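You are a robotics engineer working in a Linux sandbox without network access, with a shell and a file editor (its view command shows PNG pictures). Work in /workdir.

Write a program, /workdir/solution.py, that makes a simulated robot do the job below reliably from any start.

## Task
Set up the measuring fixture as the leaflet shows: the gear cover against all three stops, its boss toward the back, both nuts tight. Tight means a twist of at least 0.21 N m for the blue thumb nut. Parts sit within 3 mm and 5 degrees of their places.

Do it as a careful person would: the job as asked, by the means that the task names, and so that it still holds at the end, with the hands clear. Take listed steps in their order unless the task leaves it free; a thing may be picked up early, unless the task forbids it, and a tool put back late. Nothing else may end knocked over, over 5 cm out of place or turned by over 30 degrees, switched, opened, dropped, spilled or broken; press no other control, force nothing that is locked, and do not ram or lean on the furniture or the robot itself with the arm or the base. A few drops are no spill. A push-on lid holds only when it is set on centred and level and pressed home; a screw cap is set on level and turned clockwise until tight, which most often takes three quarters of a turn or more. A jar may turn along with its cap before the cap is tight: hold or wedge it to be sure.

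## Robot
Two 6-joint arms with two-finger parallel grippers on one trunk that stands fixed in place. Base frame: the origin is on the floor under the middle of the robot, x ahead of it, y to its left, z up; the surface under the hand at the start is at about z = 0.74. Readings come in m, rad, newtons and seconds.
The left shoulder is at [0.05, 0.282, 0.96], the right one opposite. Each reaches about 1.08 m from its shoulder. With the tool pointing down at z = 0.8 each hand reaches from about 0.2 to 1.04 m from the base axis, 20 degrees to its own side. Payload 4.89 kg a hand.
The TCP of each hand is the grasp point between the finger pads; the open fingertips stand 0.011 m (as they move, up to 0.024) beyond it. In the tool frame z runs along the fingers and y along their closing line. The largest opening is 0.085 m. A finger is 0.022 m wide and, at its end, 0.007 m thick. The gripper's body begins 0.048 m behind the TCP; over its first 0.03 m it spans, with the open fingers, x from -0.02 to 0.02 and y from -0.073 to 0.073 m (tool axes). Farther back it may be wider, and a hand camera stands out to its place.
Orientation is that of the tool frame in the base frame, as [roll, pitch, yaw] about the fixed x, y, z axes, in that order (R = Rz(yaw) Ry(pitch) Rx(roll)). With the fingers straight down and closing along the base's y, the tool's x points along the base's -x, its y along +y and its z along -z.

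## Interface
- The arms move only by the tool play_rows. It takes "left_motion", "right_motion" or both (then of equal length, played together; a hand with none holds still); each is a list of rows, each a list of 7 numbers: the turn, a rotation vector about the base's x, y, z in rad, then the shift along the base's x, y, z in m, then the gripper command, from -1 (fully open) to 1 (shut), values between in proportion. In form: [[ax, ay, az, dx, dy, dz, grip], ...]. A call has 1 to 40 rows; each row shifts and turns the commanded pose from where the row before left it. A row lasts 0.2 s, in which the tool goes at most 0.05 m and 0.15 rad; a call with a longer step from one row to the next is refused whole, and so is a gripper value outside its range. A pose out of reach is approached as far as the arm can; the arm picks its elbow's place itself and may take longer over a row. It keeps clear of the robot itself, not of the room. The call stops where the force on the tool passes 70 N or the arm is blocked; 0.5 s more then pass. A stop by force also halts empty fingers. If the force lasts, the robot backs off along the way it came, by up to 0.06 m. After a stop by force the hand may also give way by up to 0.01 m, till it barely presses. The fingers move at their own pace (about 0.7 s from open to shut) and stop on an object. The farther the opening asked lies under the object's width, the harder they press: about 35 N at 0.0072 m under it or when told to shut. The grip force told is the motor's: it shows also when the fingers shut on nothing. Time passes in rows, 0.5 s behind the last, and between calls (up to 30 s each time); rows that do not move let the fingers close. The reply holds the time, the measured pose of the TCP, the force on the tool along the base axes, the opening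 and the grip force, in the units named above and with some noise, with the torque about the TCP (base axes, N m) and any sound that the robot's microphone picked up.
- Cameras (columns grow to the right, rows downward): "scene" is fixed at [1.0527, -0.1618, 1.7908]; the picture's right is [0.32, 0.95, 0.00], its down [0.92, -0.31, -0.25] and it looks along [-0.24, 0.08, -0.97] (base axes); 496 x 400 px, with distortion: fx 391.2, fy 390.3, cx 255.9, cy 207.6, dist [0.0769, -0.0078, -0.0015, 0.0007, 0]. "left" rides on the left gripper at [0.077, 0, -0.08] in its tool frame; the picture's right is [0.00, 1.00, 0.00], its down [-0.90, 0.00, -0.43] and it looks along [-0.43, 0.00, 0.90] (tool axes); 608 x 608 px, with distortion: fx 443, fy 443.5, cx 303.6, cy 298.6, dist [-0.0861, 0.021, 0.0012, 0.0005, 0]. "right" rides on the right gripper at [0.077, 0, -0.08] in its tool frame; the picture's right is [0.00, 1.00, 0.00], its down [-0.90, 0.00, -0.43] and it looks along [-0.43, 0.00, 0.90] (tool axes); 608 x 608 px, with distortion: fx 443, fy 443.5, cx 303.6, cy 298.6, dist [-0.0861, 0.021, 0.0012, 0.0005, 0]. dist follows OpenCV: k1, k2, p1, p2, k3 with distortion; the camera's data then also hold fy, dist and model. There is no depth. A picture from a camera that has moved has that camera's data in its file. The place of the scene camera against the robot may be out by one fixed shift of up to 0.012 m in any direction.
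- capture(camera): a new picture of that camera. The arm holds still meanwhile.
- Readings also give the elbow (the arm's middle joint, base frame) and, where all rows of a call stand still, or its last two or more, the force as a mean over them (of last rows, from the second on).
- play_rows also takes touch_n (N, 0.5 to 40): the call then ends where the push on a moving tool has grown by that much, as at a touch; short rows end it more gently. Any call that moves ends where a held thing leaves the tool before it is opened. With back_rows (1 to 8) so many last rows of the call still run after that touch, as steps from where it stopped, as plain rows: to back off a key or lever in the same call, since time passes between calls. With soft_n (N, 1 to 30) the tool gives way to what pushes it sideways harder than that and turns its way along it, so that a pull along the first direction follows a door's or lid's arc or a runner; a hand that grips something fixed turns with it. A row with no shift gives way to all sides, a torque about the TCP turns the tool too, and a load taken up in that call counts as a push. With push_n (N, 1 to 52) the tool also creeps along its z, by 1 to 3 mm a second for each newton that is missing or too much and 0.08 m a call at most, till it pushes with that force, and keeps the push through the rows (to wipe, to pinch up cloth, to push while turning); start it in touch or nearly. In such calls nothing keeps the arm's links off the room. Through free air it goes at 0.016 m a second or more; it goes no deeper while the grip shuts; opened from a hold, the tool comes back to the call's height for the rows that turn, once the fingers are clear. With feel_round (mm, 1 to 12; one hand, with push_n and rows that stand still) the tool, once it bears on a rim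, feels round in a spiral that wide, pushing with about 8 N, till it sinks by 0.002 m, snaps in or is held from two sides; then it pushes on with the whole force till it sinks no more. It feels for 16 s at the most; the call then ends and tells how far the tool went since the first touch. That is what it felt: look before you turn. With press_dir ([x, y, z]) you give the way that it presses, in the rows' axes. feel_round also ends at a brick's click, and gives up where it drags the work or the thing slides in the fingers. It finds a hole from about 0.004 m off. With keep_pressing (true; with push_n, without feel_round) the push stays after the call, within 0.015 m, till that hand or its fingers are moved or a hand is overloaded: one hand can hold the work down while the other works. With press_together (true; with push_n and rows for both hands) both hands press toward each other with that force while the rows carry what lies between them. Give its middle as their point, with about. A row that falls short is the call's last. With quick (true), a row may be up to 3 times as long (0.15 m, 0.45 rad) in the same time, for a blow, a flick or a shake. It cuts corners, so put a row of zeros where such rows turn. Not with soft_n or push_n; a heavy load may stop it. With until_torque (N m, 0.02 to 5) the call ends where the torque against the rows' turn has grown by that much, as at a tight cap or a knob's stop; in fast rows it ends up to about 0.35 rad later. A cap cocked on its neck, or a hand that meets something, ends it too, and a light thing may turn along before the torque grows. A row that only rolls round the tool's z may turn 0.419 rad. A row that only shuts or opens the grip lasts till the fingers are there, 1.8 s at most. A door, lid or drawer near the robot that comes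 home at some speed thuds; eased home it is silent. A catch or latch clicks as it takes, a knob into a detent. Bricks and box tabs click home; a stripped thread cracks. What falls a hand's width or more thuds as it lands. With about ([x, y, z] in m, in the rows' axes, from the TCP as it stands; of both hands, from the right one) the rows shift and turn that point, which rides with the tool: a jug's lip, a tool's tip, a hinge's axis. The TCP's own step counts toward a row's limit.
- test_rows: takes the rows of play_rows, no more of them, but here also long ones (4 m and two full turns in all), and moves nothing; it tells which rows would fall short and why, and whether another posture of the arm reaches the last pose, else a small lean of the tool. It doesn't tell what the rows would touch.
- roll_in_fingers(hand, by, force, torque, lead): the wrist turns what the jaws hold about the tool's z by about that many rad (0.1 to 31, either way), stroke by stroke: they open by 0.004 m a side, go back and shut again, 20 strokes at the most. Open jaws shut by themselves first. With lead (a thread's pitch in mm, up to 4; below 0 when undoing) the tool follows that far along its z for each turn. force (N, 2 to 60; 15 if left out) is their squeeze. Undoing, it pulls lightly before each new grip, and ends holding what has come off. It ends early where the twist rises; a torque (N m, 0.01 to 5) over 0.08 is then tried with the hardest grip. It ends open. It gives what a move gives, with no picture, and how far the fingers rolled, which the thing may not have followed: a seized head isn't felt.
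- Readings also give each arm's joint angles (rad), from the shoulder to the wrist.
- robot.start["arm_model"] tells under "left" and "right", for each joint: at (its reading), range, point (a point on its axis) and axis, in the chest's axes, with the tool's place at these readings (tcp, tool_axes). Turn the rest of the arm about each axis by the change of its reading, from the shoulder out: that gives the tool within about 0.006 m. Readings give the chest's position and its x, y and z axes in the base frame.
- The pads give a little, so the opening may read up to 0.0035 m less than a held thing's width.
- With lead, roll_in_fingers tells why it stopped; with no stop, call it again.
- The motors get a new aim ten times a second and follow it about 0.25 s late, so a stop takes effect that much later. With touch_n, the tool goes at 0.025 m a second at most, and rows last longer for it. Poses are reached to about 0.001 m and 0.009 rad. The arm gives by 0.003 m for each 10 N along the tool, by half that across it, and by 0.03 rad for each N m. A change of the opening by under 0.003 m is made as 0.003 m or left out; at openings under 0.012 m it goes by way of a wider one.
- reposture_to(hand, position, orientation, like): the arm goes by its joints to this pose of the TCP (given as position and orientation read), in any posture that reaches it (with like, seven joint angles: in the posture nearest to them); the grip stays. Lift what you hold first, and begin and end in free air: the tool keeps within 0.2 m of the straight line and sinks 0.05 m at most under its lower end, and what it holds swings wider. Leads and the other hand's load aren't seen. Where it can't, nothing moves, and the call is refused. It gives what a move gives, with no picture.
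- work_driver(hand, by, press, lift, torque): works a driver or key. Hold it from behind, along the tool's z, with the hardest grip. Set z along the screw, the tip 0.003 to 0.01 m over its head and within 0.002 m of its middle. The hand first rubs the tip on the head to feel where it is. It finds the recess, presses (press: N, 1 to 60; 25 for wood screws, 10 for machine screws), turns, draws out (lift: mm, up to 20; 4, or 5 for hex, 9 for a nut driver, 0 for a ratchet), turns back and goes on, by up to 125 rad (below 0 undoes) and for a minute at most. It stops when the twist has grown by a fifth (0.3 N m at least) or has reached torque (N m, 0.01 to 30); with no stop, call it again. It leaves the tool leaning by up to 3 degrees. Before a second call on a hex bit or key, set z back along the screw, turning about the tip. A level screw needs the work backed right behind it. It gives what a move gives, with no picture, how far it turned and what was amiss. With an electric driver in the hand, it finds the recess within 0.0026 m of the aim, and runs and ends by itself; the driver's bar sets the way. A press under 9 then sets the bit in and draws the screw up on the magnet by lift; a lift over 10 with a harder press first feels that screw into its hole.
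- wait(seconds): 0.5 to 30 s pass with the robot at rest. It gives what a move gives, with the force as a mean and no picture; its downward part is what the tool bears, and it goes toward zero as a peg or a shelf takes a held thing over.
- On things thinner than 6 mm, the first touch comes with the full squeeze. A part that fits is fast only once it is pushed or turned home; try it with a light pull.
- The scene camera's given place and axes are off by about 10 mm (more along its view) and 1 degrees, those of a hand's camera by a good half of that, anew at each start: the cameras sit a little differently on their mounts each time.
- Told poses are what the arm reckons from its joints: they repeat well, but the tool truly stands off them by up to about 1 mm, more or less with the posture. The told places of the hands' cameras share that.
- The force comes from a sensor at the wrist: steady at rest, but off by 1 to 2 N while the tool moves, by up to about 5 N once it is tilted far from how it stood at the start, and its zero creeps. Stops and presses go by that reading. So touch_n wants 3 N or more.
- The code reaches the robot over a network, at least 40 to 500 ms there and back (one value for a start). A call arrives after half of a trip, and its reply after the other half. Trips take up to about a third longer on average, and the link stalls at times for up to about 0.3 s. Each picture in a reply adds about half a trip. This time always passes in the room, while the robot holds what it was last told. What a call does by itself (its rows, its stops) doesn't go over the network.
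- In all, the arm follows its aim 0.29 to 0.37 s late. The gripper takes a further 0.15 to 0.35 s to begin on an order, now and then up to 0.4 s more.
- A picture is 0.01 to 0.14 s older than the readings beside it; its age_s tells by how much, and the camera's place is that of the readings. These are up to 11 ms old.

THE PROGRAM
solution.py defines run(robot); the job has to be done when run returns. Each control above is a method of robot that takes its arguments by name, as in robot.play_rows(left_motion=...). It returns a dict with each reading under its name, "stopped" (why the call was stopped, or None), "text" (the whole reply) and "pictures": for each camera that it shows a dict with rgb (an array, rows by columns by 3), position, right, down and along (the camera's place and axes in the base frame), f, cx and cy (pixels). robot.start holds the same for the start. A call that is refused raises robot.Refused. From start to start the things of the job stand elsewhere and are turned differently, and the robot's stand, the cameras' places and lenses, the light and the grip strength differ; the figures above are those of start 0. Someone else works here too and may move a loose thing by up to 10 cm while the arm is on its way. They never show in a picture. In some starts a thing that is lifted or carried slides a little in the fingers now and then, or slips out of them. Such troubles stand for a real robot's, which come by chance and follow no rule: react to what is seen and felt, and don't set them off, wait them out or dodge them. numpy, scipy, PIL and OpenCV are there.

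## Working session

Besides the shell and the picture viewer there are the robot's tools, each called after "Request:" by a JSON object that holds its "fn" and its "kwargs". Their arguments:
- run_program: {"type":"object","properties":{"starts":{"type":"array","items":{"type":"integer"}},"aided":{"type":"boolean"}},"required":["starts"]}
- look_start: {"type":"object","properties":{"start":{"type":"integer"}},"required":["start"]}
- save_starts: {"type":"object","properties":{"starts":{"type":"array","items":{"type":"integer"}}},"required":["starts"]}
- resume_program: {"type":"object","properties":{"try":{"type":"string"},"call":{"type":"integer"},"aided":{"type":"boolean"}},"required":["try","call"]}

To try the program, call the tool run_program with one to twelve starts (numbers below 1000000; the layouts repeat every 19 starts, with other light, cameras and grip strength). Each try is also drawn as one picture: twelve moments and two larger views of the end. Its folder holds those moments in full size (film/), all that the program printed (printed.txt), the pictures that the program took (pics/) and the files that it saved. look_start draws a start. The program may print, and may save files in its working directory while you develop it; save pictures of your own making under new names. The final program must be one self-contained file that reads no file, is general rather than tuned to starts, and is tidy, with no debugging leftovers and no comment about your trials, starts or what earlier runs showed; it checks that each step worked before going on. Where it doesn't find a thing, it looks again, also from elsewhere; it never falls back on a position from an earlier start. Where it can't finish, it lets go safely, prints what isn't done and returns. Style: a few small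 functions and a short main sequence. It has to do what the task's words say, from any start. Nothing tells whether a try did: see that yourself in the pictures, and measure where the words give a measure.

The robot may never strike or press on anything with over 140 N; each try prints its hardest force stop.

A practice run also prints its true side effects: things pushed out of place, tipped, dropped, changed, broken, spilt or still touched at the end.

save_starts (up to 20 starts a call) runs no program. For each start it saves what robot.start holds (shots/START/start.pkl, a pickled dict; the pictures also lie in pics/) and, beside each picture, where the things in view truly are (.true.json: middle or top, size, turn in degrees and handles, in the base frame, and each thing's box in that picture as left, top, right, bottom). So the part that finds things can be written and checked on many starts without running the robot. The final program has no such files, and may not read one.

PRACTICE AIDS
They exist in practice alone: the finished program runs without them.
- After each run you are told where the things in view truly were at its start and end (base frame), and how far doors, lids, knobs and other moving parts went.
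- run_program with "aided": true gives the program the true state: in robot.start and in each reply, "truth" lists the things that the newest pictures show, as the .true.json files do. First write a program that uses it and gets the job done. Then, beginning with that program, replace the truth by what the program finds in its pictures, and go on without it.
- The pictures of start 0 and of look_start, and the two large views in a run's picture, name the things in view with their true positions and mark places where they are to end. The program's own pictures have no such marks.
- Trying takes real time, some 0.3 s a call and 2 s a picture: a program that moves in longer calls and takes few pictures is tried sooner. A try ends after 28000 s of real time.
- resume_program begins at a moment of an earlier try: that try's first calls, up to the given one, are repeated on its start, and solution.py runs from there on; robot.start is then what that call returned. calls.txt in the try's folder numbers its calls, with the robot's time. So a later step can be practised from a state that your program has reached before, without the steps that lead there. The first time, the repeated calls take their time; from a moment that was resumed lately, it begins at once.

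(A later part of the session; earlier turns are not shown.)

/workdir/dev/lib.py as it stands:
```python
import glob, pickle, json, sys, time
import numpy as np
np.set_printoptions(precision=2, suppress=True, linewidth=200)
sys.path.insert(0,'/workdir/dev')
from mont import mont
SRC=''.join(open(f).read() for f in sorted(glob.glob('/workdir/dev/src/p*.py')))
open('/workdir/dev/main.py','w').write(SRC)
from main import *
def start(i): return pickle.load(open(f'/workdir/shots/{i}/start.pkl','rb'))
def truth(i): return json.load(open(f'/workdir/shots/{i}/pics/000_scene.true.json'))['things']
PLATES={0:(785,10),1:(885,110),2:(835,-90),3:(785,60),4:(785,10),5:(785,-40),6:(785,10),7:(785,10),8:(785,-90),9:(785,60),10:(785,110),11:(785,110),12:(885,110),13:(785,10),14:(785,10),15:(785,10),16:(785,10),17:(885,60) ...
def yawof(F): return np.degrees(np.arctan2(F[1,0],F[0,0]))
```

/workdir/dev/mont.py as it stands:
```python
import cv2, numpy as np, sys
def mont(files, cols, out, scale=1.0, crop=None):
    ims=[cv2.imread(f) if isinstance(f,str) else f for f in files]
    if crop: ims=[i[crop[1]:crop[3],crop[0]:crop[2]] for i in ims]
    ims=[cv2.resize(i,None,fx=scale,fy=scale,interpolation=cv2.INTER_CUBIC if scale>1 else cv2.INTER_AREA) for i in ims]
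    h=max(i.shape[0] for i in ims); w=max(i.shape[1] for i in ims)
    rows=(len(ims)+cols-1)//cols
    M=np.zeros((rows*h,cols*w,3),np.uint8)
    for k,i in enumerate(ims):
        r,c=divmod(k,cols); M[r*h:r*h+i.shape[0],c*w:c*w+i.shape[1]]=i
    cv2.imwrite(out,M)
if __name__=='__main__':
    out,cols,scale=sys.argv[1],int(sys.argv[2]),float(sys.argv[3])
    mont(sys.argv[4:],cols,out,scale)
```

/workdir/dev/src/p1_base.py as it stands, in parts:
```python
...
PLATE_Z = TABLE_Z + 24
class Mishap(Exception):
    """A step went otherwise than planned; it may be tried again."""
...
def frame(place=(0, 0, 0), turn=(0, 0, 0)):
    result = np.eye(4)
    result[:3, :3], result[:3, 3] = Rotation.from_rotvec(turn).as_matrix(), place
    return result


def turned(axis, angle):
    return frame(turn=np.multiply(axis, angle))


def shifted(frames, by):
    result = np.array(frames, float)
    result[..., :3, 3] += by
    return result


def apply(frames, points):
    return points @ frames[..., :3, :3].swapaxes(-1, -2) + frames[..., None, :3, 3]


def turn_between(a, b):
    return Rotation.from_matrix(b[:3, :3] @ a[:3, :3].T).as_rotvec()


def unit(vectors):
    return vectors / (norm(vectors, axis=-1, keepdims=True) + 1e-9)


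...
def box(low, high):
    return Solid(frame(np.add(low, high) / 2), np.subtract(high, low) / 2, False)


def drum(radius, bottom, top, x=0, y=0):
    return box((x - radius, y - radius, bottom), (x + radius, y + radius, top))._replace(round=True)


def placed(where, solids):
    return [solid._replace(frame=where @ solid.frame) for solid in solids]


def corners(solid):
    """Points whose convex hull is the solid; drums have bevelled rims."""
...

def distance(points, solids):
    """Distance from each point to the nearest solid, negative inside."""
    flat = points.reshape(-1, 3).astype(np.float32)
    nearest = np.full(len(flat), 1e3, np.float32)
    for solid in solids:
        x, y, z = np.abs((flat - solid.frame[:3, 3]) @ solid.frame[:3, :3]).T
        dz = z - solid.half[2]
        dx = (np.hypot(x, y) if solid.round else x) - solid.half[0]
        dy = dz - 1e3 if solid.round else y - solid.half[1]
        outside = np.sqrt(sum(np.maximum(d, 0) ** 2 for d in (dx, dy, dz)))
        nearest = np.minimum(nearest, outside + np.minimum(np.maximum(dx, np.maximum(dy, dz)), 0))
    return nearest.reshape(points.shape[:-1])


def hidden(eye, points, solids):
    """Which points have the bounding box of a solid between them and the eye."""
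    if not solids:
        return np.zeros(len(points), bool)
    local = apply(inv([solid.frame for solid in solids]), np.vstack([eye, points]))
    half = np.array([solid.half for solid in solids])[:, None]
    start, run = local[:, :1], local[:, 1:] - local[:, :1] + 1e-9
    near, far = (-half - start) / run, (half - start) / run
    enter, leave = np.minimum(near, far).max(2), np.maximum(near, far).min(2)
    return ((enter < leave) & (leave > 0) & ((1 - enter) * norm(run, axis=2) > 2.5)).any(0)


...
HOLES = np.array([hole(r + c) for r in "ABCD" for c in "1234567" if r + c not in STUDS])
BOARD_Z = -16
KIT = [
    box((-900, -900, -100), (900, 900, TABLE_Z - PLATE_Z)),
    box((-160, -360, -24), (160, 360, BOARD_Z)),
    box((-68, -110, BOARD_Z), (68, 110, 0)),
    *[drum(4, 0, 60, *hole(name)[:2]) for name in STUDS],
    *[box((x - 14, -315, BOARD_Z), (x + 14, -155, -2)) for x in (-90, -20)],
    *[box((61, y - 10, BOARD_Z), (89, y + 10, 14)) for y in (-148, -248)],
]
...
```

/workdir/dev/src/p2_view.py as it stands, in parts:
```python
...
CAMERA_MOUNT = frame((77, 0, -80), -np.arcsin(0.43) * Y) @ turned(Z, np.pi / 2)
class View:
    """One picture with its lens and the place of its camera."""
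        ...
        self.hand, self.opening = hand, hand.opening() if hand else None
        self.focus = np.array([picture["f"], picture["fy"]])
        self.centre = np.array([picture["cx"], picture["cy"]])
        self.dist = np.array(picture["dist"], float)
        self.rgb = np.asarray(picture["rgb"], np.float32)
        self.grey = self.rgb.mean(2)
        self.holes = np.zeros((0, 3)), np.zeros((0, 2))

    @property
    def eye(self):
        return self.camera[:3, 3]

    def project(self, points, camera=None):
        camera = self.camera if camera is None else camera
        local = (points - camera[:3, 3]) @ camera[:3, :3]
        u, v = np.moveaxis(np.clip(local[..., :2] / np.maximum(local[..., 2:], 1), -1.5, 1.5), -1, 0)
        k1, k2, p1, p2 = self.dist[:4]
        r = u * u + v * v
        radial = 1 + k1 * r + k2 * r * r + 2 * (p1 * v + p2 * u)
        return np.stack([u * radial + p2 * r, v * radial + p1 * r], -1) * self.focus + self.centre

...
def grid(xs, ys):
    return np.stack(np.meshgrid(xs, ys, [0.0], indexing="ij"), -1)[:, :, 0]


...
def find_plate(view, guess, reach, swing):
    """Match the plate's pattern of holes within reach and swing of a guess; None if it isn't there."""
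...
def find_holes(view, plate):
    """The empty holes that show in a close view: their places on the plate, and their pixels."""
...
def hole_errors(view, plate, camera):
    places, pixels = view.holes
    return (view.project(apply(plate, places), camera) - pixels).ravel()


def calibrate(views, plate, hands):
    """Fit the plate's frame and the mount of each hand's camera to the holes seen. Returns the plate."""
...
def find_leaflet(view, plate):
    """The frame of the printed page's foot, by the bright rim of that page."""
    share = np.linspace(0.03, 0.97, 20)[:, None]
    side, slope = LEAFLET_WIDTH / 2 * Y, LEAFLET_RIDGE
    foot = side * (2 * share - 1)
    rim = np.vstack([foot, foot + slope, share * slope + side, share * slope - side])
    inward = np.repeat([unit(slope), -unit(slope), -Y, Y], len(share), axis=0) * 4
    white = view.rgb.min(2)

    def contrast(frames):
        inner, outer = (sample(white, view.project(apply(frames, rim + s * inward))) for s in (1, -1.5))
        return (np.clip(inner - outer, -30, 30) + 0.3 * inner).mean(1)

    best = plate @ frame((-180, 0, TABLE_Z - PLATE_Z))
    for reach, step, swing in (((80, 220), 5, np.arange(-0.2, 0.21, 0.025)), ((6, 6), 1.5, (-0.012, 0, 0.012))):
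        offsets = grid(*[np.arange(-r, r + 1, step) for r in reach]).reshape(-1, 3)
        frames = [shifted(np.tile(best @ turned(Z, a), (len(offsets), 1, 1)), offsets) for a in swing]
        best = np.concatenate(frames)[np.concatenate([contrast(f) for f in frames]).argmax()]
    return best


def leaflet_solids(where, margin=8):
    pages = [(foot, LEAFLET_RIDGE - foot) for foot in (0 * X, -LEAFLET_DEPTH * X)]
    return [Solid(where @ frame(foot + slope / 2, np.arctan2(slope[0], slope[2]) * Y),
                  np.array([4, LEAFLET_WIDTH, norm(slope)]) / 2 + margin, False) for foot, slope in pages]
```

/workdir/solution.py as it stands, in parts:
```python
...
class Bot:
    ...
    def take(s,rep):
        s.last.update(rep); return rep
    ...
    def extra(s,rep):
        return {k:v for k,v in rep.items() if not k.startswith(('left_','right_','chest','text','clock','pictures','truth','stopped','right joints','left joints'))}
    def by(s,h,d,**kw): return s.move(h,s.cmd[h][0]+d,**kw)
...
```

```bash
cd /workdir/dev/src; python3 - <<'E'
s=open('p1_base.py').read()
s=s.replace('''    result = np.eye(4)
    result[:3, :3], result[:3, 3] = Rotation.from_rotvec(turn).as_matrix(), place
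    return result


def turned(axis, angle):
    return frame(turn=np.multiply(axis, angle))
''','''    """One frame, or a row of them, from places and rotation vectors."""
    place, turn = np.broadcast_arrays(place, turn)
    result = np.tile(np.eye(4), place.shape[:-1] + (1, 1))
    result[..., :3, :3], result[..., :3, 3] = Rotation.from_rotvec(np.array(turn)).as_matrix(), place
    return result


def turned(axis, angle):
    return frame(turn=np.multiply.outer(angle, axis))
''').replace('''    result = np.array(frames, float)
    result[..., :3, 3] += by
    return result
''','''    return frame(by) @ frames
''')
a=s.index('def distance('); b=s.index('def hidden(')
s=s[:a]+'''def gaps(balls, solids, horizon=10):
    """The gap, up to the horizon, between each ball (x, y, z, radius) and the nearest solid."""
    flat = balls.reshape(-1, 4)
    result = np.full(len(flat), float(horizon))
    low, high = (flat[:, :3] - flat[:, 3:]).T.copy(), (flat[:, :3] + flat[:, 3:]).T.copy()
    for solid in solids:
        middle, span = solid.frame[:3, 3:], np.abs(solid.frame[:3, :3]) @ solid.half[:, None] + horizon
        near = np.flatnonzero(((low < middle + span) & (high > middle - span)).all(0))
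        local = np.abs((flat[near, :3] - middle.T) @ solid.frame[:3, :3])
        if solid.round:
            local[:, 0], local[:, 1] = np.hypot(local[:, 0], local[:, 1]), 0
        over = local - solid.half
        gap = norm(np.maximum(over, 0), axis=1) + np.minimum(over.max(1), 0) - flat[near, 3]
        result[near] = np.minimum(result[near], gap)
    return result.reshape(balls.shape[:-1])


'''+s[b:]
s=s.replace('''def unit(vectors):''','''def aligning(a, b):
    """The shortest turn that takes direction a to direction b."""
    axis = np.cross(a, b)
    return unit(axis) * np.arctan2(norm(axis), np.dot(a, b))


def unit(vectors):''')
s=s.replace('''BOARD_Z = -16
''','''RACK_HOLES = np.array([(x, y, -2.0) for x in (-90, -20) for y in (-290, -235, -180)])
BLOCKS = np.array([(75.0, -148, 14), (75.0, -248, 14)])
BOARD_Z = -16
''').replace('''    *[box((61, y - 10, BOARD_Z), (89, y + 10, 14)) for y in (-148, -248)],''','''    *[box((x - 14, y - 10, BOARD_Z), (x + 14, y + 10, z)) for x, y, z in BLOCKS],''')
open('p1_base.py','w').write(s)
s=open('p2_view.py').read()
s=s.replace('''        frames = [shifted(np.tile(best @ turned(Z, a), (len(offsets), 1, 1)), offsets) for a in swing]''','''        frames = [shifted(best @ turned(Z, a), offsets) for a in swing]''')
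s=s.replace('''    def project(''','''    @property
    def tool(self):
        return self.told @ inv(CAMERA_MOUNT) if self.hand is None else self.camera @ inv(CAMERA_MOUNT @ self.hand.mount)

    def project(''').replace('''        return self.told @ inv(CAMERA_MOUNT) if self.hand is None else self.camera @ inv(CAMERA_MOUNT @ self.hand.mount)''','''        return self.camera @ inv(CAMERA_MOUNT @ self.hand.mount)''')
open('p2_view.py','w').write(s)
E
cat > p3_kinds.py <<'E'


# ---------------------------------------------------------------- the parts and how they can be held

DOWN = turned(Y, np.pi)
PAD = 11
Grasp = namedtuple("Grasp", "frame width cost")


def tip_reach(opening):
    """How far the fingertips stand beyond the tool's point."""
    return np.sqrt(57.15 ** 2 - (opening / 2 - 4.9) ** 2) - 32


def pinch(x, z, tilt, width):
    """The tool with its fingertips at (x, 0, z), closing along y and tilted about y."""
    return frame((x, 0, z), (np.pi - tilt) * Y) @ frame(-tip_reach(width) * Z)


def drum_grasps(width, floor, tilts, side=None):
    """Grasps across a drum that keep the pads above the floor, and within side of its axis if given."""
    def across(tilt):
        return 6 * np.sin(tilt) if side is None else np.sign(tilt) * (side - PAD * np.cos(tilt))

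    return [Grasp(pinch(across(t), floor + PAD * abs(np.sin(t)), t, width), width, 0.6 * t + (2 if side else 0))
            for t in np.radians(tilts)]


def round_grasps(width, floor, lowest):
    slants = [s * t for t in (25, 35, 45, 55, 65) for s in (1, -1)]
    return drum_grasps(width, floor, range(-40, 41, 10)) + drum_grasps(width, lowest, slants, width / 2 - 2)


def cover_grasps():
    return [grasp._replace(frame=frame((4, 12, 0), angle * Z) @ grasp.frame)
            for angle in circle(24) for grasp in drum_grasps(32, 15, range(-30, 31, 15))]


def clamp_grasps():
    """Across the heel; or, to set it upright, from end to end."""
    flips = turned(Z, [0, np.pi])
    across = [pinch(-25 + 9 * np.sin(t), 33 - 9 * np.cos(t), t, 22) for t in np.radians(range(-60, 61, 10))]
    along = [frame((-2, 0, 0), np.pi / 2 * Z) @ pinch(np.sign(t) * (8.5 - PAD * np.cos(t)), 27, t, 72)
             for t in np.radians([-55, -45, -35, 35, 45, 55])]
    return ([Grasp(g @ f, 22, 1.0 - (g @ f)[0, 0]) for g in across for f in flips]
            + [Grasp(g @ f, 72, 3.0) for g in along for f in flips])


def ratio(a, b):
    return (a - b) / (a + b + 20)


def redness(r, g, b):
    return (ratio(r, g) - ratio(g, b).clip(0) - 0.04) / 0.3


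def yellowness(r, g, b):
    return (np.minimum(ratio(g, b), 0.9 - 2 * ratio(r, g)) - 0.2) / 0.25


def tealness(r, g, b):
    return (np.minimum(ratio(g, r), 0.3 + 2 * ratio(g, b)) - 0.04) / 0.24


def blueness(r, g, b):
    return (ratio(b, g) - 0.05) / 0.18


def blackness(r, g, b):
    return (110 - np.maximum(r, np.maximum(g, b))) / 70


@dataclass(eq=False)
class Kind:
    name: str
    count: int
    colour: object      # about 1 on the part and 0 off it, from red, green and blue
    body: list          # the solids that have this colour
    grasps: list
    postures: list      # the ways it may lie, apart from its heading
    rise: float         # how far above its place it hangs free
    round: bool = False
    shank: list = field(default_factory=list)
    twin: object = None         # a move that leaves its coloured outline as it is,
    mark: object = None         # and a solid whose edges tell the two apart

    def __post_init__(self):
        self.solids = self.body + self.shank
        self.pieces = [corners(solid) for solid in self.body]
        points = np.vstack(self.pieces)
        self.middle = (points.min(0) + points.max(0)) / 2
        self.radius = norm(points - self.middle, axis=1).max()


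def peg(name, colour, height):
    shank = drum(3.75, -12, 0)
    return Kind(name, 3, colour, [drum(8, 0, height)], round_grasps(16, height - 15, height - 18.5),
                turned(Y, [0, 1.0, np.pi / 2]), 20, True, [shank], frame(height * Z, np.pi * X), shank)


REST, STOP = peg("rest peg", yellowness, 18), peg("stop peg", redness, 30)
COVER = Kind("gear cover", 1, tealness, [box((-48, -32, 0), (48, 32, 12)), drum(16, 12, 28, 4, 12)],
             cover_grasps(), [frame()], 48, twin=turned(Z, np.pi), mark=drum(9.5, 27, 29, 4, 12))
CLAMP = Kind("strap clamp", 2, blackness, [box((-38, -11, 30), (34, 11, 40)), box((-38, -11, 0), (-24, 11, 30))],
             clamp_grasps(), [*turned(Y, [0, 0.49]), *turned(X, circle(4)[1:])], 36)
NUT = Kind("thumb nut", 2, blueness, [drum(13.6, 4, 17), drum(10, 0, 4)], round_grasps(28, 4, 2),
           turned(Y, [0, np.pi / 2, np.pi]), 26, True)
KINDS = REST, STOP, COVER, CLAMP, NUT


@dataclass(eq=False)
class Part:
    kind: Kind
    frame: np.ndarray
    done: bool = False

    @property
    def middle(self):
        return apply(self.frame, self.kind.middle[None])[0]
E
cat > p5_arm.py <<'E'


# ---------------------------------------------------------------- arms

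UPPER_ARM, FOREARM, ARM_OFFSET, WRIST_LINK, HAND_LENGTH = 425, 392, 134, 100, 242
REACH, WRIST_RANGE, WIDEST = 806, 2.95, 85


def hand_balls(opening):
    """Balls (x, y, z, radius) in the tool's frame that cover the hand, with a margin."""
    h, tip = opening / 2, tip_reach(opening)
    half = [(x, h + 3.5, tip - z, 4) for x in (-8.5, 0, 8.5) for z in (2.5, 11, 20, 30)]
    half += [(0, h + 7.5, tip - z, 8) for z in (12, 24, 36)] + [(x, h + 7, tip - 47, 10) for x in (-12, 12)]
    half += [(0, h + 24, tip - 52, 15), (0, h / 2 + 42, -54, 17), (0, 58, -80, 22), (0, 28, -67, 28)]
    middle = [(0, 0, -67, 28), (-42, 0, -95, 26), (-42, 0, -112, 26), (82, 0, -97, 30), (52, 0, -105, 22)]
    middle += [(0, 0, z, 50) for z in (-120, -155, -190, -225, -255)]
    return np.vstack([half, np.multiply(half, (1, -1, 1, 1)), middle])


def finger_solids(opening):
    h, tip = opening / 2, tip_reach(opening)
    half = [((-11, h + 1, tip - 38), (11, h + 7, tip)), ((-8, h + 1, tip - 42), (8, h + 14, tip - 6)),
            ((-20, h, -72), (20, h + 15, tip - 39)), ((-14, h, -72), (14, h + 38, tip - 42))]
    return placed(turned(Z, np.pi), [box(*b) for b in half]) + [box(*b) for b in half]


def part_balls(kind):
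    return np.array([(*point, 1.0) for solid in kind.solids for point in np.vstack([
        apply(solid.frame, grid(*[np.linspace(-h, h, int(h / 5) + 2) * (0.75 if solid.round else 1)
                                  for h in solid.half[:2]]).reshape(-1, 3) + s * solid.half[2] * Z)
        for s in (-1, 1)])])


def moved_balls(frames, balls):
    places = apply(frames, balls[:, :3])
    return np.concatenate([places, np.broadcast_to(balls[:, 3:], places.shape[:-1] + (1,))], -1)


class Arm:
    """The posture that an arm takes, elbow up, for each of a row of tool frames."""

    def __init__(self, hand, tools):
        along = tools[:, :3, 2]
        centre = tools[:, :3, 3] - HAND_LENGTH * along
        x, y, _ = (centre - hand.shoulder).T
        pan = np.arctan2(y, x) + hand.outward * np.arcsin(ARM_OFFSET / np.hypot(x, y).clip(200))
        self.ahead = np.stack([np.cos(pan), np.sin(pan), 0 * pan], 1)
        across = np.cross(Z, self.ahead)
        link = np.cross(along, across)
        upright, link = norm(link, axis=1), unit(link)
        out = hand.outward * across
        wrist = centre - WRIST_LINK * link + ARM_OFFSET * out
        r, h = ((wrist - hand.shoulder) * self.ahead).sum(1), wrist[:, 2] - hand.shoulder[2]
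        span = np.hypot(r, h)
        bend = np.arccos(((UPPER_ARM ** 2 + span ** 2 - FOREARM ** 2) / (2 * UPPER_ARM * span)).clip(-1, 1))
        lift = (np.arctan2(h, r) + bend)[:, None]
        elbow = hand.shoulder + UPPER_ARM * (np.cos(lift) * self.ahead + np.sin(lift) * Z)
        self.spare = np.where((upright > 0.35) & (r > 180), REACH - span, -1e3)
        self.roll = np.arctan2((link * tools[:, :3, 1]).sum(1), -(link * tools[:, :3, 0]).sum(1))
        spine = [(centre - WRIST_LINK / 2 * link, 54)] + [(wrist - d * out, 54) for d in (-20, 40, 95, 150)]
        spine += [(wrist + s * (elbow - wrist), 52) for s in np.linspace(0.12, 0.88, 7)]
        spine += [(elbow - d * out, 70) for d in (0, 70, 140)]
        self.balls = np.stack([np.c_[points, np.full(len(points), radius)] for points, radius in spine], 1)


def body_gaps(hand, tools, balls, solids):
    return gaps(np.concatenate([moved_balls(tools, balls), Arm(hand, tools).balls], 1), solids)


def strain(hand, tools, opening, solids):
    """What it costs to stand in each tool frame: infinite if out of reach or in a collision."""
    arm = Arm(hand, tools)
    cost = (np.exp(-arm.spare.clip(0) / 12) * 3 + 0.03 * arm.roll ** 2 + (np.abs(arm.roll) > 2.75)
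            + 2 * np.arccos(-tools[:, 2, 2].clip(-1, 1)) ** 2)
    cost[(arm.spare < 0) | (np.abs(arm.roll) > WRIST_RANGE) | (tools[:, 2, 2] > -0.3)] = np.inf
    free = np.isfinite(cost)
    gap = body_gaps(hand, tools[free], hand_balls(opening), solids)
    cost[free] += np.where(gap.min(1) < 0, np.inf, 0.3 * np.sqrt(((6 - gap).clip(0) ** 2).sum(1)))
    return cost


def glide(a, b, laps=0):
    """Closely spaced tool frames from a to b; the tool leans over directly and rolls by so many extra laps."""
    leans = [aligning(-Z, f[:3, 2]) for f in (a, b)]
    spins = [(frame(turn=-lean) @ f)[:2, 1] for lean, f in zip(leans, (a, b))]
    spins = np.unwrap([np.arctan2(-x, y) for x, y in spins]) + (0, 2 * np.pi * laps)
    turn = norm(leans[1] - leans[0]) + abs(spins[1] - spins[0])
    count = 3 * int(max(norm(b[:3, 3] - a[:3, 3]) / 46, turn / 0.145) + 1) + 1
    return (frame(np.linspace(a[:3, 3], b[:3, 3], count), np.linspace(*leans, count))
            @ turned(Z, np.linspace(*spins, count)) @ DOWN)


def within_reach(hand, tools):
    for _ in range(3):
        arm = Arm(hand, tools)
        tools = shifted(tools, arm.ahead * arm.spare.clip(-100, 0)[:, None])
    return tools


def route(hand, target, balls, solids):
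    """The lowest clear way to the target, as legs up, across and down."""
    start = hand.aim
    laps = min((0, 1, -1), key=lambda n: np.abs(np.unwrap(Arm(hand, glide(start, target, n)).roll)).max().round(3))
    best = (-np.inf, None)
    for lift in range(0, 330, 15):
        level = min(start[2, 3], target[2, 3]) + lift
        ends = [shifted(f, Z * max(0, level - f[2, 3])) for f in (start, target)]
        across = within_reach(hand, glide(*ends, laps))
        legs = glide(start, across[0]), across, glide(across[-1], target)
        up, over, down = (body_gaps(hand, leg, balls, solids).min(1) for leg in legs)
        room = min(over.min() - 9, up.min() - min(up[0] - 1, 0), down.min() - min(down[-1] - 1, 0))
        best = max(best, (room, legs), key=lambda pair: pair[0])
        if room >= 0:
            break
    if best[0] < -8:
        raise Mishap("no clear way for the arm")
    return best[1]


class Hand:
    """One arm with its gripper and camera. aim is the frame that the tool was last told to take."""

    def __init__(self, robot, side):
        self.robot, self.side, self.outward = robot, side, 1 if side == "left" else -1
        self.shoulder = 1000 * np.add(robot.start["chest position"], robot.start["arm_model"][side]["point"][0])
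        self.home = frame(self.shoulder + (500, 110 * self.outward, 160)) @ DOWN
        self.reply, self.mount, self.bias = robot.start, np.eye(4), np.zeros(3)
        self.aim, self.grip = self.tool(), -1.0

    def read(self, name):
        return np.array(self.reply[f"{self.side}_{name}"], float)

    def tool(self):
        turn = Rotation.from_euler("xyz", self.read("orientation")).as_rotvec()
        return frame(1000 * self.read("position") + self.bias, turn)

    def opening(self):
        return 1000 * float(self.read("grip_width"))

    def rows(self, frames, step=49, swing=0.149):
        rows = []
        for target in frames:
            turn, shift = turn_between(self.aim, target), target[:3, 3] - self.aim[:3, 3]
            count = int(max(norm(shift) / step, norm(turn) / swing)) + 1
            rows += [[*(turn / count), *(shift / count / 1000), self.grip]] * count
            self.aim = target
        return rows

    def play(self, rows, **options):
        """Returns whether the rows were stopped, which only a guarded move may be."""
        for first in range(0, len(rows), 40):
            motion = np.array(rows[first:first + 40], float).tolist()
            self.reply = self.robot.play_rows(**{f"{self.side}_motion": motion}, **options)
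            if self.reply["stopped"]:
                self.aim = self.tool()
                if not options:
                    raise Mishap(self.reply["stopped"])
                return True
        return False

    def move(self, target, step=49, **options):
        return self.play(self.rows([target], step), **options)

    def travel(self, target, solids, load=()):
        balls = np.vstack([hand_balls(self.opening()), *load])
        legs = [leg for leg in route(self, target, balls, solids) if not np.allclose(leg[0], leg[-1], atol=1e-3)]
        self.play([row for leg in legs for row in self.rows([*leg[3::3], leg[-1]])])

    def set_opening(self, opening):
        self.grip = float(np.clip(1 - 2 * opening / WIDEST, -1, 1))
        self.move(self.aim)

    def capture(self):
        return View(self.robot.capture(camera=self.side)["pictures"][self.side], self)
E
cat > p6_world.py <<'E'


# ---------------------------------------------------------------- the workplace

class World:
    """Both hands and all that is known of the plate, the leaflet and the parts."""

    def __init__(self, robot):
        self.robot = robot
        self.hands = [Hand(robot, "right"), Hand(robot, "left")]
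        self.plate = self.leaflet = None
        self.doubt = 40
        self.parts = []

    def solids(self, without=None):
        found = placed(self.plate, KIT + leaflet_solids(self.leaflet, 8 + self.doubt))
        return found + [s for part in self.parts if part is not without for s in placed(part.frame, part.kind.solids)]

    def at(self, place):
        return apply(self.plate, np.array([place], float))[0]

    def park(self, hands):
        for hand in hands:
            if norm(hand.aim[:3, 3] - hand.home[:3, 3]) > 20:
                hand.travel(hand.home, self.solids())

    def go(self, hand, target, load=(), without=None):
        self.park([other for other in self.hands if other is not hand])
        hand.travel(target, self.solids(without), load)

    def scene(self):
        return View(self.robot.capture(camera="scene")["pictures"]["scene"])

    def look(self, hand):
        """Take a picture, and tie it and the hand to the plate's holes where these show."""
        view = hand.capture()
        view.holes = find_holes(view, self.plate)
        if len(view.holes[0]) >= 3 and not self.doubt:
            def camera(x):
                return view.camera @ frame(x[:3], 0.003 * x[3:])

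            fit = least_squares(lambda x: np.r_[x, 2 * hole_errors(view, self.plate, camera(x))], np.zeros(6),
                                loss="soft_l1")
            view.camera = camera(fit.x)
        hand.bias += view.tool[:3, 3] - hand.tool()[:3, 3]
        hand.aim = view.tool
        return view

    def look_at(self, hand, spot, offset, twist=0):
        """Look at a spot from about that offset, turning the hand by about that twist on the way."""
        inward = unit((hand.shoulder - spot) * (1, 1, 0))
        eyes = spot + offset + np.outer([0, 50, 100, 160, 220], inward)
        tools = np.concatenate([frame(eye, aligning(Z, spot - eye)) @ turned(Z, circle(24)) for eye in eyes])
        tools = tools @ inv(CAMERA_MOUNT)
        rolls = Arm(hand, np.concatenate([tools, [hand.aim]])).roll
        cost = (strain(hand, tools, WIDEST, self.solids()) + np.repeat(np.arange(len(eyes)), 24)
                + 2 * np.abs(np.abs(rolls[:-1] - rolls[-1]) - twist))
        if not np.isfinite(cost.min()):
            return None
        if hand.grip > -1:
            hand.set_opening(WIDEST)
        self.go(hand, tools[cost.argmin()])
        return self.look(hand)


def find_workplace(world):
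    """Lift the hands clear, and find the plate and the leaflet in the scene camera's picture."""
    for hand in world.hands:
        hand.play(hand.rows([shifted(hand.aim, Z * max(0, hand.home[2, 3] - hand.aim[2, 3])), hand.home]))
    for _ in range(3):
        view = world.scene()
        world.plate = find_plate(view, frame((800, 0, PLATE_Z)), 300, 0.5)
        if world.plate is not None:
            world.leaflet = inv(world.plate) @ find_leaflet(view, world.plate)
            return
    raise Mishap("the plate is not in view")


PLATE_VIEWS = ((-40, 0, 330), 0), ((0, -80, 230), 1.4), ((80, 30, 230), 1.4), ((-80, 40, 220), 1.4)


def calibrate_hand(world, hand, views):
    for offset, twist in PLATE_VIEWS:
        view = world.look_at(hand, world.at((0, 0, 0)), offset, twist)
        seen = view and find_plate(view, world.plate, 60, 0.05)
        if seen is not None:
            view.holes = find_holes(view, seen)
            views.append(view)
            world.plate = calibrate(views, world.plate, world.hands)
            world.doubt = 8


def survey(world):
    views, plate_views = [], []
    for hand, spots in zip(world.hands, ([(-90, -250), (80, -250)], [(0, 250)])):
        calibrate_hand(world, hand, plate_views)
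        for k, (x, y) in enumerate(spots):
            for side in (1, -1)[::1 - 2 * (k % 2)]:
                views.append(world.look_at(hand, world.at((x, y, -10)), (-30, -hand.outward * side * 90, 350)))
    world.doubt = 0
    return plate_views + [v for v in views if v]
E
cd ..; cat > hooks.py <<'E'


# ================================================================ DEV HOOKS
import pickle as _pickle, time as _time, traceback as _tb
np.set_printoptions(precision=2, suppress=True, linewidth=200)
_LOG = []
class _Spy:
    def __init__(s, robot):
        s._r = robot; s.start = robot.start; s.Refused = robot.Refused; s.n = 0
    def __getattr__(s, name):
        def call(**kw):
            rep = getattr(s._r, name)(**kw); s.n += 1
            slim = {k: v for k, v in rep.items() if k not in ('text', 'pictures')}
            if name == 'capture':
                P = rep['pictures'][kw['camera']]; slim['picture'] = {k: v for k, v in P.items() if k != 'rgb'}
                print(f'#{s.n} capture', kw['camera'])
            else:
                h = 'left' if 'left_motion' in kw or kw.get('hand') == 'left' else 'right'
                extra = {k: v for k, v in rep.items() if not k.startswith(('left_', 'right_', 'chest', 'text', 'clock', 'pictures', 'truth', 'stopped'))}
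                print(f'#{s.n} t={rep["clock"]}', h[0], len(kw.get(h + '_motion', [])), {k: v for k, v in kw.items() if 'motion' not in k} or '', 'p', np.array(rep[h + '_position']) * 1000, 'F', rep[h + '_force'], rep[h + '_torque'], 'w', round(rep[h + '_grip_width'] * 1000, 1), (rep['stopped'] or '')[:110], extra or '')
            _LOG.append((s.n, name, kw, slim))
            return rep
        return call
def _save():
    _pickle.dump(_LOG, open('log.pkl', 'wb'))
E
cat > exp_survey.py <<'E'
def run(robot):
    spy=_Spy(robot); world=World(spy)
    try:
        find_workplace(world); print('scene plate',world.plate[:3,3],'leaflet',world.leaflet[:3,3])
        views=survey(world)
        print('plate',world.plate[:3,3],world.plate[1,0],[ (h.mount[:3,3],Rotation.from_matrix(h.mount[:3,:3]).as_rotvec()*1000) for h in world.hands],[len(v.holes[0]) for v in views])
    except Exception: print(_tb.format_exc())
    _save()
E
cat > build.py <<'E'
import glob, sys
src=''.join(open(f).read() for f in sorted(glob.glob('/workdir/dev/src/p*.py')))
for f in sys.argv[1:]: src+=open('/workdir/dev/'+f).read()
open('/workdir/solution.py','w').write(src)
print(len(src.splitlines()),'lines')
E
cat > t_dry.py <<'E'
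# kinematic dry run of the survey with a fake robot: checks poses, routes and time
from lib import *
import main
class Fake:
    class Refused(Exception): pass
    def __init__(s,i):
        s.start=start(i); s.state=dict(s.start); s.t=0; s.n=0
        s.F={h:frame(np.array(s.start[h+'_position'])*1000,Rotation.from_euler('xyz',s.start[h+'_orientation']).as_rotvec()) for h in('left','right')}
    def play_rows(s,**kw):
        for h in('left','right'):
            for r in kw.get(h+'_motion',[]):
                assert norm(r[:3])<=.15*(3 if kw.get('quick') else 1) and norm(r[3:6])<=.05,r
                F=s.F[h]; p=F[:3,3]+np.array(r[3:6])*1000; F=frame(turn=r[:3])@F; F[:3,3]=p; s.F[h]=F; s.t+=.2
                s.state[h+'_grip_width']=(1-r[6])/2*.085
            s.state[h+'_position']=s.F[h][:3,3]/1000; s.state[h+'_orientation']=Rotation.from_matrix(s.F[h][:3,:3]).as_euler('xyz')
        s.t+=.8; s.n+=1
        return dict(s.state,stopped=None)
    def capture(s,camera):
        P=dict(s.start['pictures'][camera])
        if camera!='scene':
            C=s.F[camera]@CAMERA_MOUNT; P.update(position=C[:3,3]/1000,right=C[:3,0],down=C[:3,1],along=C[:3,2],rgb=P['rgb']*0+100)
        return dict(pictures={camera:P})
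if __name__=='__main__':
  for i in (0,1,2,12,17):
    r=Fake(i); w=World(r); t=time.time(); find_workplace(w); w.plate=frame((*PLATES[i],764))
    la=World.look_at
    def look_at(self,hand,spot,offset,twist=0):
        v=la(self,hand,spot,offset,twist); w.doubt=8
        a=Arm(hand,hand.aim[None])
        print('  ',hand.side,spot,offset,None if v is None else (v.eye-spot,hand.aim[:3,2],a.roll,a.spare),round(r.t,1)); return v
    w.look_at=look_at.__get__(w)
    survey(w); print(i,r.t,time.time()-t)
E
python3 t_dry.py
```

```text
   right [785.  10. 764.] (-40, 0, 330) (array([-83.01, -25.5 , 330.  ]), array([ 0.15, -0.35, -0.92]), array([-0.79]), array([37.93])) 8.4
   right [785.  10. 764.] (0, -80, 230) (array([  0., -80., 230.]), array([ 0.37,  0.09, -0.92]), array([-2.19]), array([185.03])) 11.8
   right [785.  10. 764.] (80, 30, 230) (array([ 80.,  30., 230.]), array([ 0.11, -0.15, -0.98]), array([-2.67]), array([34.18])) 14.2
   right [785.  10. 764.] (-80, 40, 220) (array([-80.,  40., 220.]), array([ 0.44, -0.54, -0.72]), array([-1.23]), array([78.62])) 17.8
   right [ 695. -240.  754.] (-30, 90, 350) (array([-30.,  90., 350.]), array([ 0.12, -0.64, -0.76]), array([-1.15]), array([147.59])) 20.0
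   right [ 695. -240.  754.] (-30, -90, 350) (array([-30., -90., 350.]), array([-0.08, -0.16, -0.98]), array([-1.11]), array([171.69])) 22.6
   right [ 865. -240.  754.] (-30, -90, 350) (array([-30., -90., 350.]), array([ 0.03, -0.19, -0.98]), array([-1.36]), array([54.97])) 24.4
   right [ 865. -240.  754.] (-30, 90, 350) (array([-30.,  90., 350.]), array([ 0.23, -0.61, -0.76]), array([-1.58]), array([53.75])) 27.0
   left [785.  10. 764.] (-40, 0, 330) (array([-83.52,  24.61, 330.  ]), array([ 0.03,  0.31, -0.95]), array([0.56]), array([24.51])) 35.4
   left [785.  10. 764.] (0, -80, 230) (array([  0., -80., 230.]), array([ 0.37,  0.5 , -0.78]), array([2.08]), array([60.69])) 39.4
   left [785.  10. 764.] (80, 30, 230) (array([ 80.,  30., 230.]), array([ 0.1 , -0.04, -0.99]), array([2.6]), array([81.41])) 41.8
   left [785.  10. 764.] (-80, 40, 220) (array([-80.,  40., 220.]), array([ 0.37,  0.27, -0.89]), array([1.16]), array([142.91])) 45.2
   left [785. 260. 754.] (-30, -90, 350) (array([-30., -90., 350.]), array([ 0.12,  0.64, -0.76]), array([1.24]), array([90.05])) 47.2
   left [785. 260. 754.] (-30, 90, 350) (array([-30.,  90., 350.]), array([-0.08,  0.16, -0.98]), array([1.14]), array([97.01])) 49.8
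0 49.80000000000012 2.0054752826690674
   right [885. 110. 764.] (-40, 0, 330) (array([-174.62,  -86.47,  330.  ]), array([ 0.29, -0.17, -0.94]), array([-0.59]), array([30.89])) 8.6
   right [885. 110. 764.] (0, -80, 230) (array([  0., -80., 230.]), array([ 0.37,  0.09, -0.92]), array([-2.13]), array([46.87])) 12.0
   right [885. 110. 764.] (80, 30, 230) (array([ -4.14, -24.04, 230.  ]), array([ 0.44,  0.06, -0.89]), array([-2.59]), array([52.65])) 13.8
   right [885. 110. 764.] (-80, 40, 220) (array([-214.62,  -46.47,  220.  ]), array([ 0.46, -0.2 , -0.86]), array([-0.29]), array([79.03])) 18.4
   right [ 795. -140.  754.] (-30, 90, 350) (array([-123.45,   54.41,  350.  ]), array([-0.01, -0.43, -0.9 ]), array([-0.21]), array([49.49])) 20.4
   right [ 795. -140.  754.] (-30, -90, 350) (array([ -76.73, -107.8 ,  350.  ]), array([-0.23,  0.24, -0.94]), array([-0.15]), array([64.77])) 23.2
   right [ 965. -140.  754.] (-30, -90, 350) (array([-182.85, -137.28,  350.  ]), array([ 0.01,  0.34, -0.94]), array([-0.11]), array([52.15])) 24.8
   right [ 965. -140.  754.] (-30, 90, 350) (array([-240.17,   24.99,  350.  ]), array([ 0.21, -0.29, -0.93]), array([-0.17]), array([59.01])) 27.4
   left [885. 110. 764.] (-40, 0, 330) (array([-133.61,   35.17,  330.  ]), array([ 0.06,  0.21, -0.98]), array([0.44]), array([39.89])) 33.8
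   left [885. 110. 764.] (0, -80, 230) (array([-46.81, -62.42, 230.  ]), array([-0.02, -0.13, -0.99]), array([-1.24]), array([26.75])) 37.8
   left [885. 110. 764.] (80, 30, 230) (array([ 80.,  30., 230.]), array([ 0.05, -0.36, -0.93]), array([-2.69]), array([47.08])) 41.4
   left [885. 110. 764.] (-80, 40, 220) (array([-80.,  40., 220.]), array([ 0.13, -0.55, -0.83]), array([-1.11]), array([135.19])) 45.0
   left [885. 360. 754.] (-30, -90, 350) (array([-30., -90., 350.]), array([ 0.03, -0.19, -0.98]), array([-1.33]), array([57.35])) 47.2
   left [885. 360. 754.] (-30, 90, 350) (array([-30.,  90., 350.]), array([ 0.12, -0.64, -0.76]), array([-1.2]), array([81.83])) 49.4
1 49.40000000000011 1.9789886474609375
   right [835. -90. 764.] (-40, 0, 330) (array([-86.  , -19.59, 330.  ]), array([ 0.09, -0.35, -0.93]), array([-0.78]), array([41.12])) 8.2
   right [835. -90. 764.] (0, -80, 230) (array([  0., -80., 230.]), array([ 0.3 ,  0.01, -0.95]), array([-2.07]), array([155.35])) 11.4
   right [835. -90. 764.] (80, 30, 230) (array([ 80.,  30., 230.]), array([ 0.11, -0.15, -0.98]), array([-2.8]), array([42.7])) 14.0
   right [835. -90. 764.] (-80, 40, 220) (array([-80.,  40., 220.]), array([ 0.34, -0.57, -0.75]), array([-1.1]), array([78.63])) 18.0
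   right [ 745. -340.  754.] (-30, 90, 350) (array([-30.,  90., 350.]), array([ 0.01, -0.64, -0.77]), array([-1.05]), array([126.9])) 20.2
   right [ 745. -340.  754.] (-30, -90, 350) (array([-30., -90., 350.]), array([-0.18, -0.11, -0.98]), array([-1.03]), array([115.34])) 22.8
   right [ 915. -340.  754.] (-30, -90, 350) (array([-79.78, -94.65, 350.  ]), array([-0.04, -0.1 , -0.99]), array([-1.03]), array([28.31])) 24.4
   right [ 915. -340.  754.] (-30, 90, 350) (array([-79.78,  85.35, 350.  ]), array([ 0.16, -0.63, -0.76]), array([-1.21]), array([53.4])) 27.0
   left [835. -90. 764.] (-40, 0, 330) (array([-173.64,   87.97,  330.  ]), array([ 0.2 ,  0.12, -0.97]), array([0.39]), array([66.25])) 34.8
   left [835. -90. 764.] (0, -80, 230) (array([-83.53, -25.02, 230.  ]), array([ 0.04, -0.22, -0.97]), array([-1.2]), array([35.17])) 38.8
   left [835. -90. 764.] (80, 30, 230) (array([ 80.,  30., 230.]), array([-0.02, -0.44, -0.9 ]), array([-2.66]), array([21.67])) 42.4
   left [835. -90. 764.] (-80, 40, 220) (array([-80.,  40., 220.]), array([ 0.04, -0.49, -0.87]), array([-1.13]), array([89.67])) 45.8
   left [835. 160. 754.] (-30, -90, 350) (array([-30., -90., 350.]), array([-0.08, -0.16, -0.98]), array([-1.34]), array([32.54])) 48.0
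   left [835. 160. 754.] (-30, 90, 350) (array([-30.,  90., 350.]), array([ 0.01, -0.64, -0.77]), array([-1.19]), array([119.83])) 50.2
2 50.200000000000124 2.0129191875457764
   right [885. 110. 764.] (-40, 0, 330) (array([-174.62,  -86.48,  330.  ]), array([ 0.29, -0.17, -0.94]), array([-0.59]), array([31.05])) 8.6
   right [885. 110. 764.] (0, -80, 230) (array([  0., -80., 230.]), array([ 0.37,  0.09, -0.92]), array([-2.13]), array([47.03])) 12.0
   right [885. 110. 764.] (80, 30, 230) (array([ -4.13, -24.05, 230.  ]), array([ 0.44,  0.06, -0.89]), array([-2.59]), array([52.87])) 13.8
   right [885. 110. 764.] (-80, 40, 220) (array([-214.62,  -46.48,  220.  ]), array([ 0.54, -0.25, -0.8 ]), array([-0.51]), array([85.94])) 19.0
   right [ 795. -140.  754.] (-30, 90, 350) (array([-76.72,  72.2 , 350.  ]), array([ 0.1 , -0.59, -0.8 ]), array([-0.74]), array([33.65])) 21.6
   right [ 795. -140.  754.] (-30, -90, 350) (array([-30., -90., 350.]), array([-0.18, -0.11, -0.98]), array([-0.77]), array([28.89])) 24.0
   right [ 965. -140.  754.] (-30, -90, 350) (array([-125.53, -119.56,  350.  ]), array([ 0.19, -0.11, -0.98]), array([-1.08]), array([45.62])) 26.0
   right [ 965. -140.  754.] (-30, 90, 350) (array([-182.85,   42.71,  350.  ]), array([ 0.43, -0.52, -0.74]), array([-1.15]), array([69.65])) 28.2
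   left [885. 110. 764.] (-40, 0, 330) (array([-133.61,   35.17,  330.  ]), array([ 0.06,  0.21, -0.98]), array([0.44]), array([40.06])) 35.6
   left [885. 110. 764.] (0, -80, 230) (array([-46.8 , -62.41, 230.  ]), array([-0.02, -0.13, -0.99]), array([-1.24]), array([26.94])) 39.6
   left [885. 110. 764.] (80, 30, 230) (array([ 80.,  30., 230.]), array([ 0.05, -0.36, -0.93]), array([-2.69]), array([47.27])) 43.2
   left [885. 110. 764.] (-80, 40, 220) (array([-80.,  40., 220.]), array([ 0.13, -0.55, -0.83]), array([-1.11]), array([135.39])) 46.8
   left [885. 360. 754.] (-30, -90, 350) (array([-30., -90., 350.]), array([ 0.03, -0.19, -0.98]), array([-1.33]), array([57.54])) 49.0
   left [885. 360. 754.] (-30, 90, 350) (array([-30.,  90., 350.]), array([ 0.12, -0.64, -0.76]), array([-1.2]), array([82.01])) 51.2
12 51.20000000000013 1.9782092571258545
   right [885.  60. 764.] (-40, 0, 330) (array([-178.29,  -80.48,  330.  ]), array([ 0.27, -0.18, -0.95]), array([-0.57]), array([55.15])) 8.6
   right [885.  60. 764.] (0, -80, 230) (array([  0., -80., 230.]), array([ 0.3 ,  0.01, -0.95]), array([-1.92]), array([40.85])) 11.8
   right [885.  60. 764.] (80, 30, 230) (array([ 36.78,   4.85, 230.  ]), array([ 0.28, -0.02, -0.96]), array([-2.73]), array([12.11])) 14.2
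   right [885.  60. 764.] (-80, 40, 220) (array([-166.43,  -10.3 ,  220.  ]), array([ 0.42, -0.36, -0.84]), array([-0.49]), array([36.5])) 18.8
   right [ 795. -190.  754.] (-30, 90, 350) (array([-77.72,  75.06, 350.  ]), array([-0.01, -0.56, -0.83]), array([-0.53]), array([32.97])) 20.8
   right [ 795. -190.  754.] (-30, -90, 350) (array([-30., -90., 350.]), array([-0.26, -0.03, -0.97]), array([-0.62]), array([22.77])) 23.2
   right [ 965. -190.  754.] (-30, -90, 350) (array([-126.92, -114.64,  350.  ]), array([ 0.07, -0.05, -1.  ]), array([-0.86]), array([24.14])) 25.0
   right [ 965. -190.  754.] (-30, 90, 350) (array([-185.07,   50.57,  350.  ]), array([ 0.3 , -0.53, -0.79]), array([-0.83]), array([54.32])) 27.2
   left [885.  60. 764.] (-40, 0, 330) (array([-131.66,   39.99,  330.  ]), array([ 0.08,  0.21, -0.97]), array([0.46]), array([22.51])) 34.2
   left [885.  60. 764.] (0, -80, 230) (array([-91.66, -40.01, 230.  ]), array([ 0.07, -0.16, -0.99]), array([-1.03]), array([54.52])) 38.0
   left [885.  60. 764.] (80, 30, 230) (array([ 80.,  30., 230.]), array([-0.02, -0.44, -0.9 ]), array([-2.46]), array([22.07])) 41.6
   left [885.  60. 764.] (-80, 40, 220) (array([-80.,  40., 220.]), array([ 0.04, -0.49, -0.87]), array([-0.91]), array([91.18])) 45.0
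   left [885. 310. 754.] (-30, -90, 350) (array([-30., -90., 350.]), array([ 0.03, -0.19, -0.98]), array([-1.39]), array([54.03])) 47.4
   left [885. 310. 754.] (-30, 90, 350) (array([-30.,  90., 350.]), array([ 0.12, -0.64, -0.76]), array([-1.27]), array([94.51])) 49.6
17 49.600000000000115 1.8962905406951904
```

```bash
cd /workdir; python3 dev/build.py hooks.py exp_survey.py
```

```text
711 lines
```

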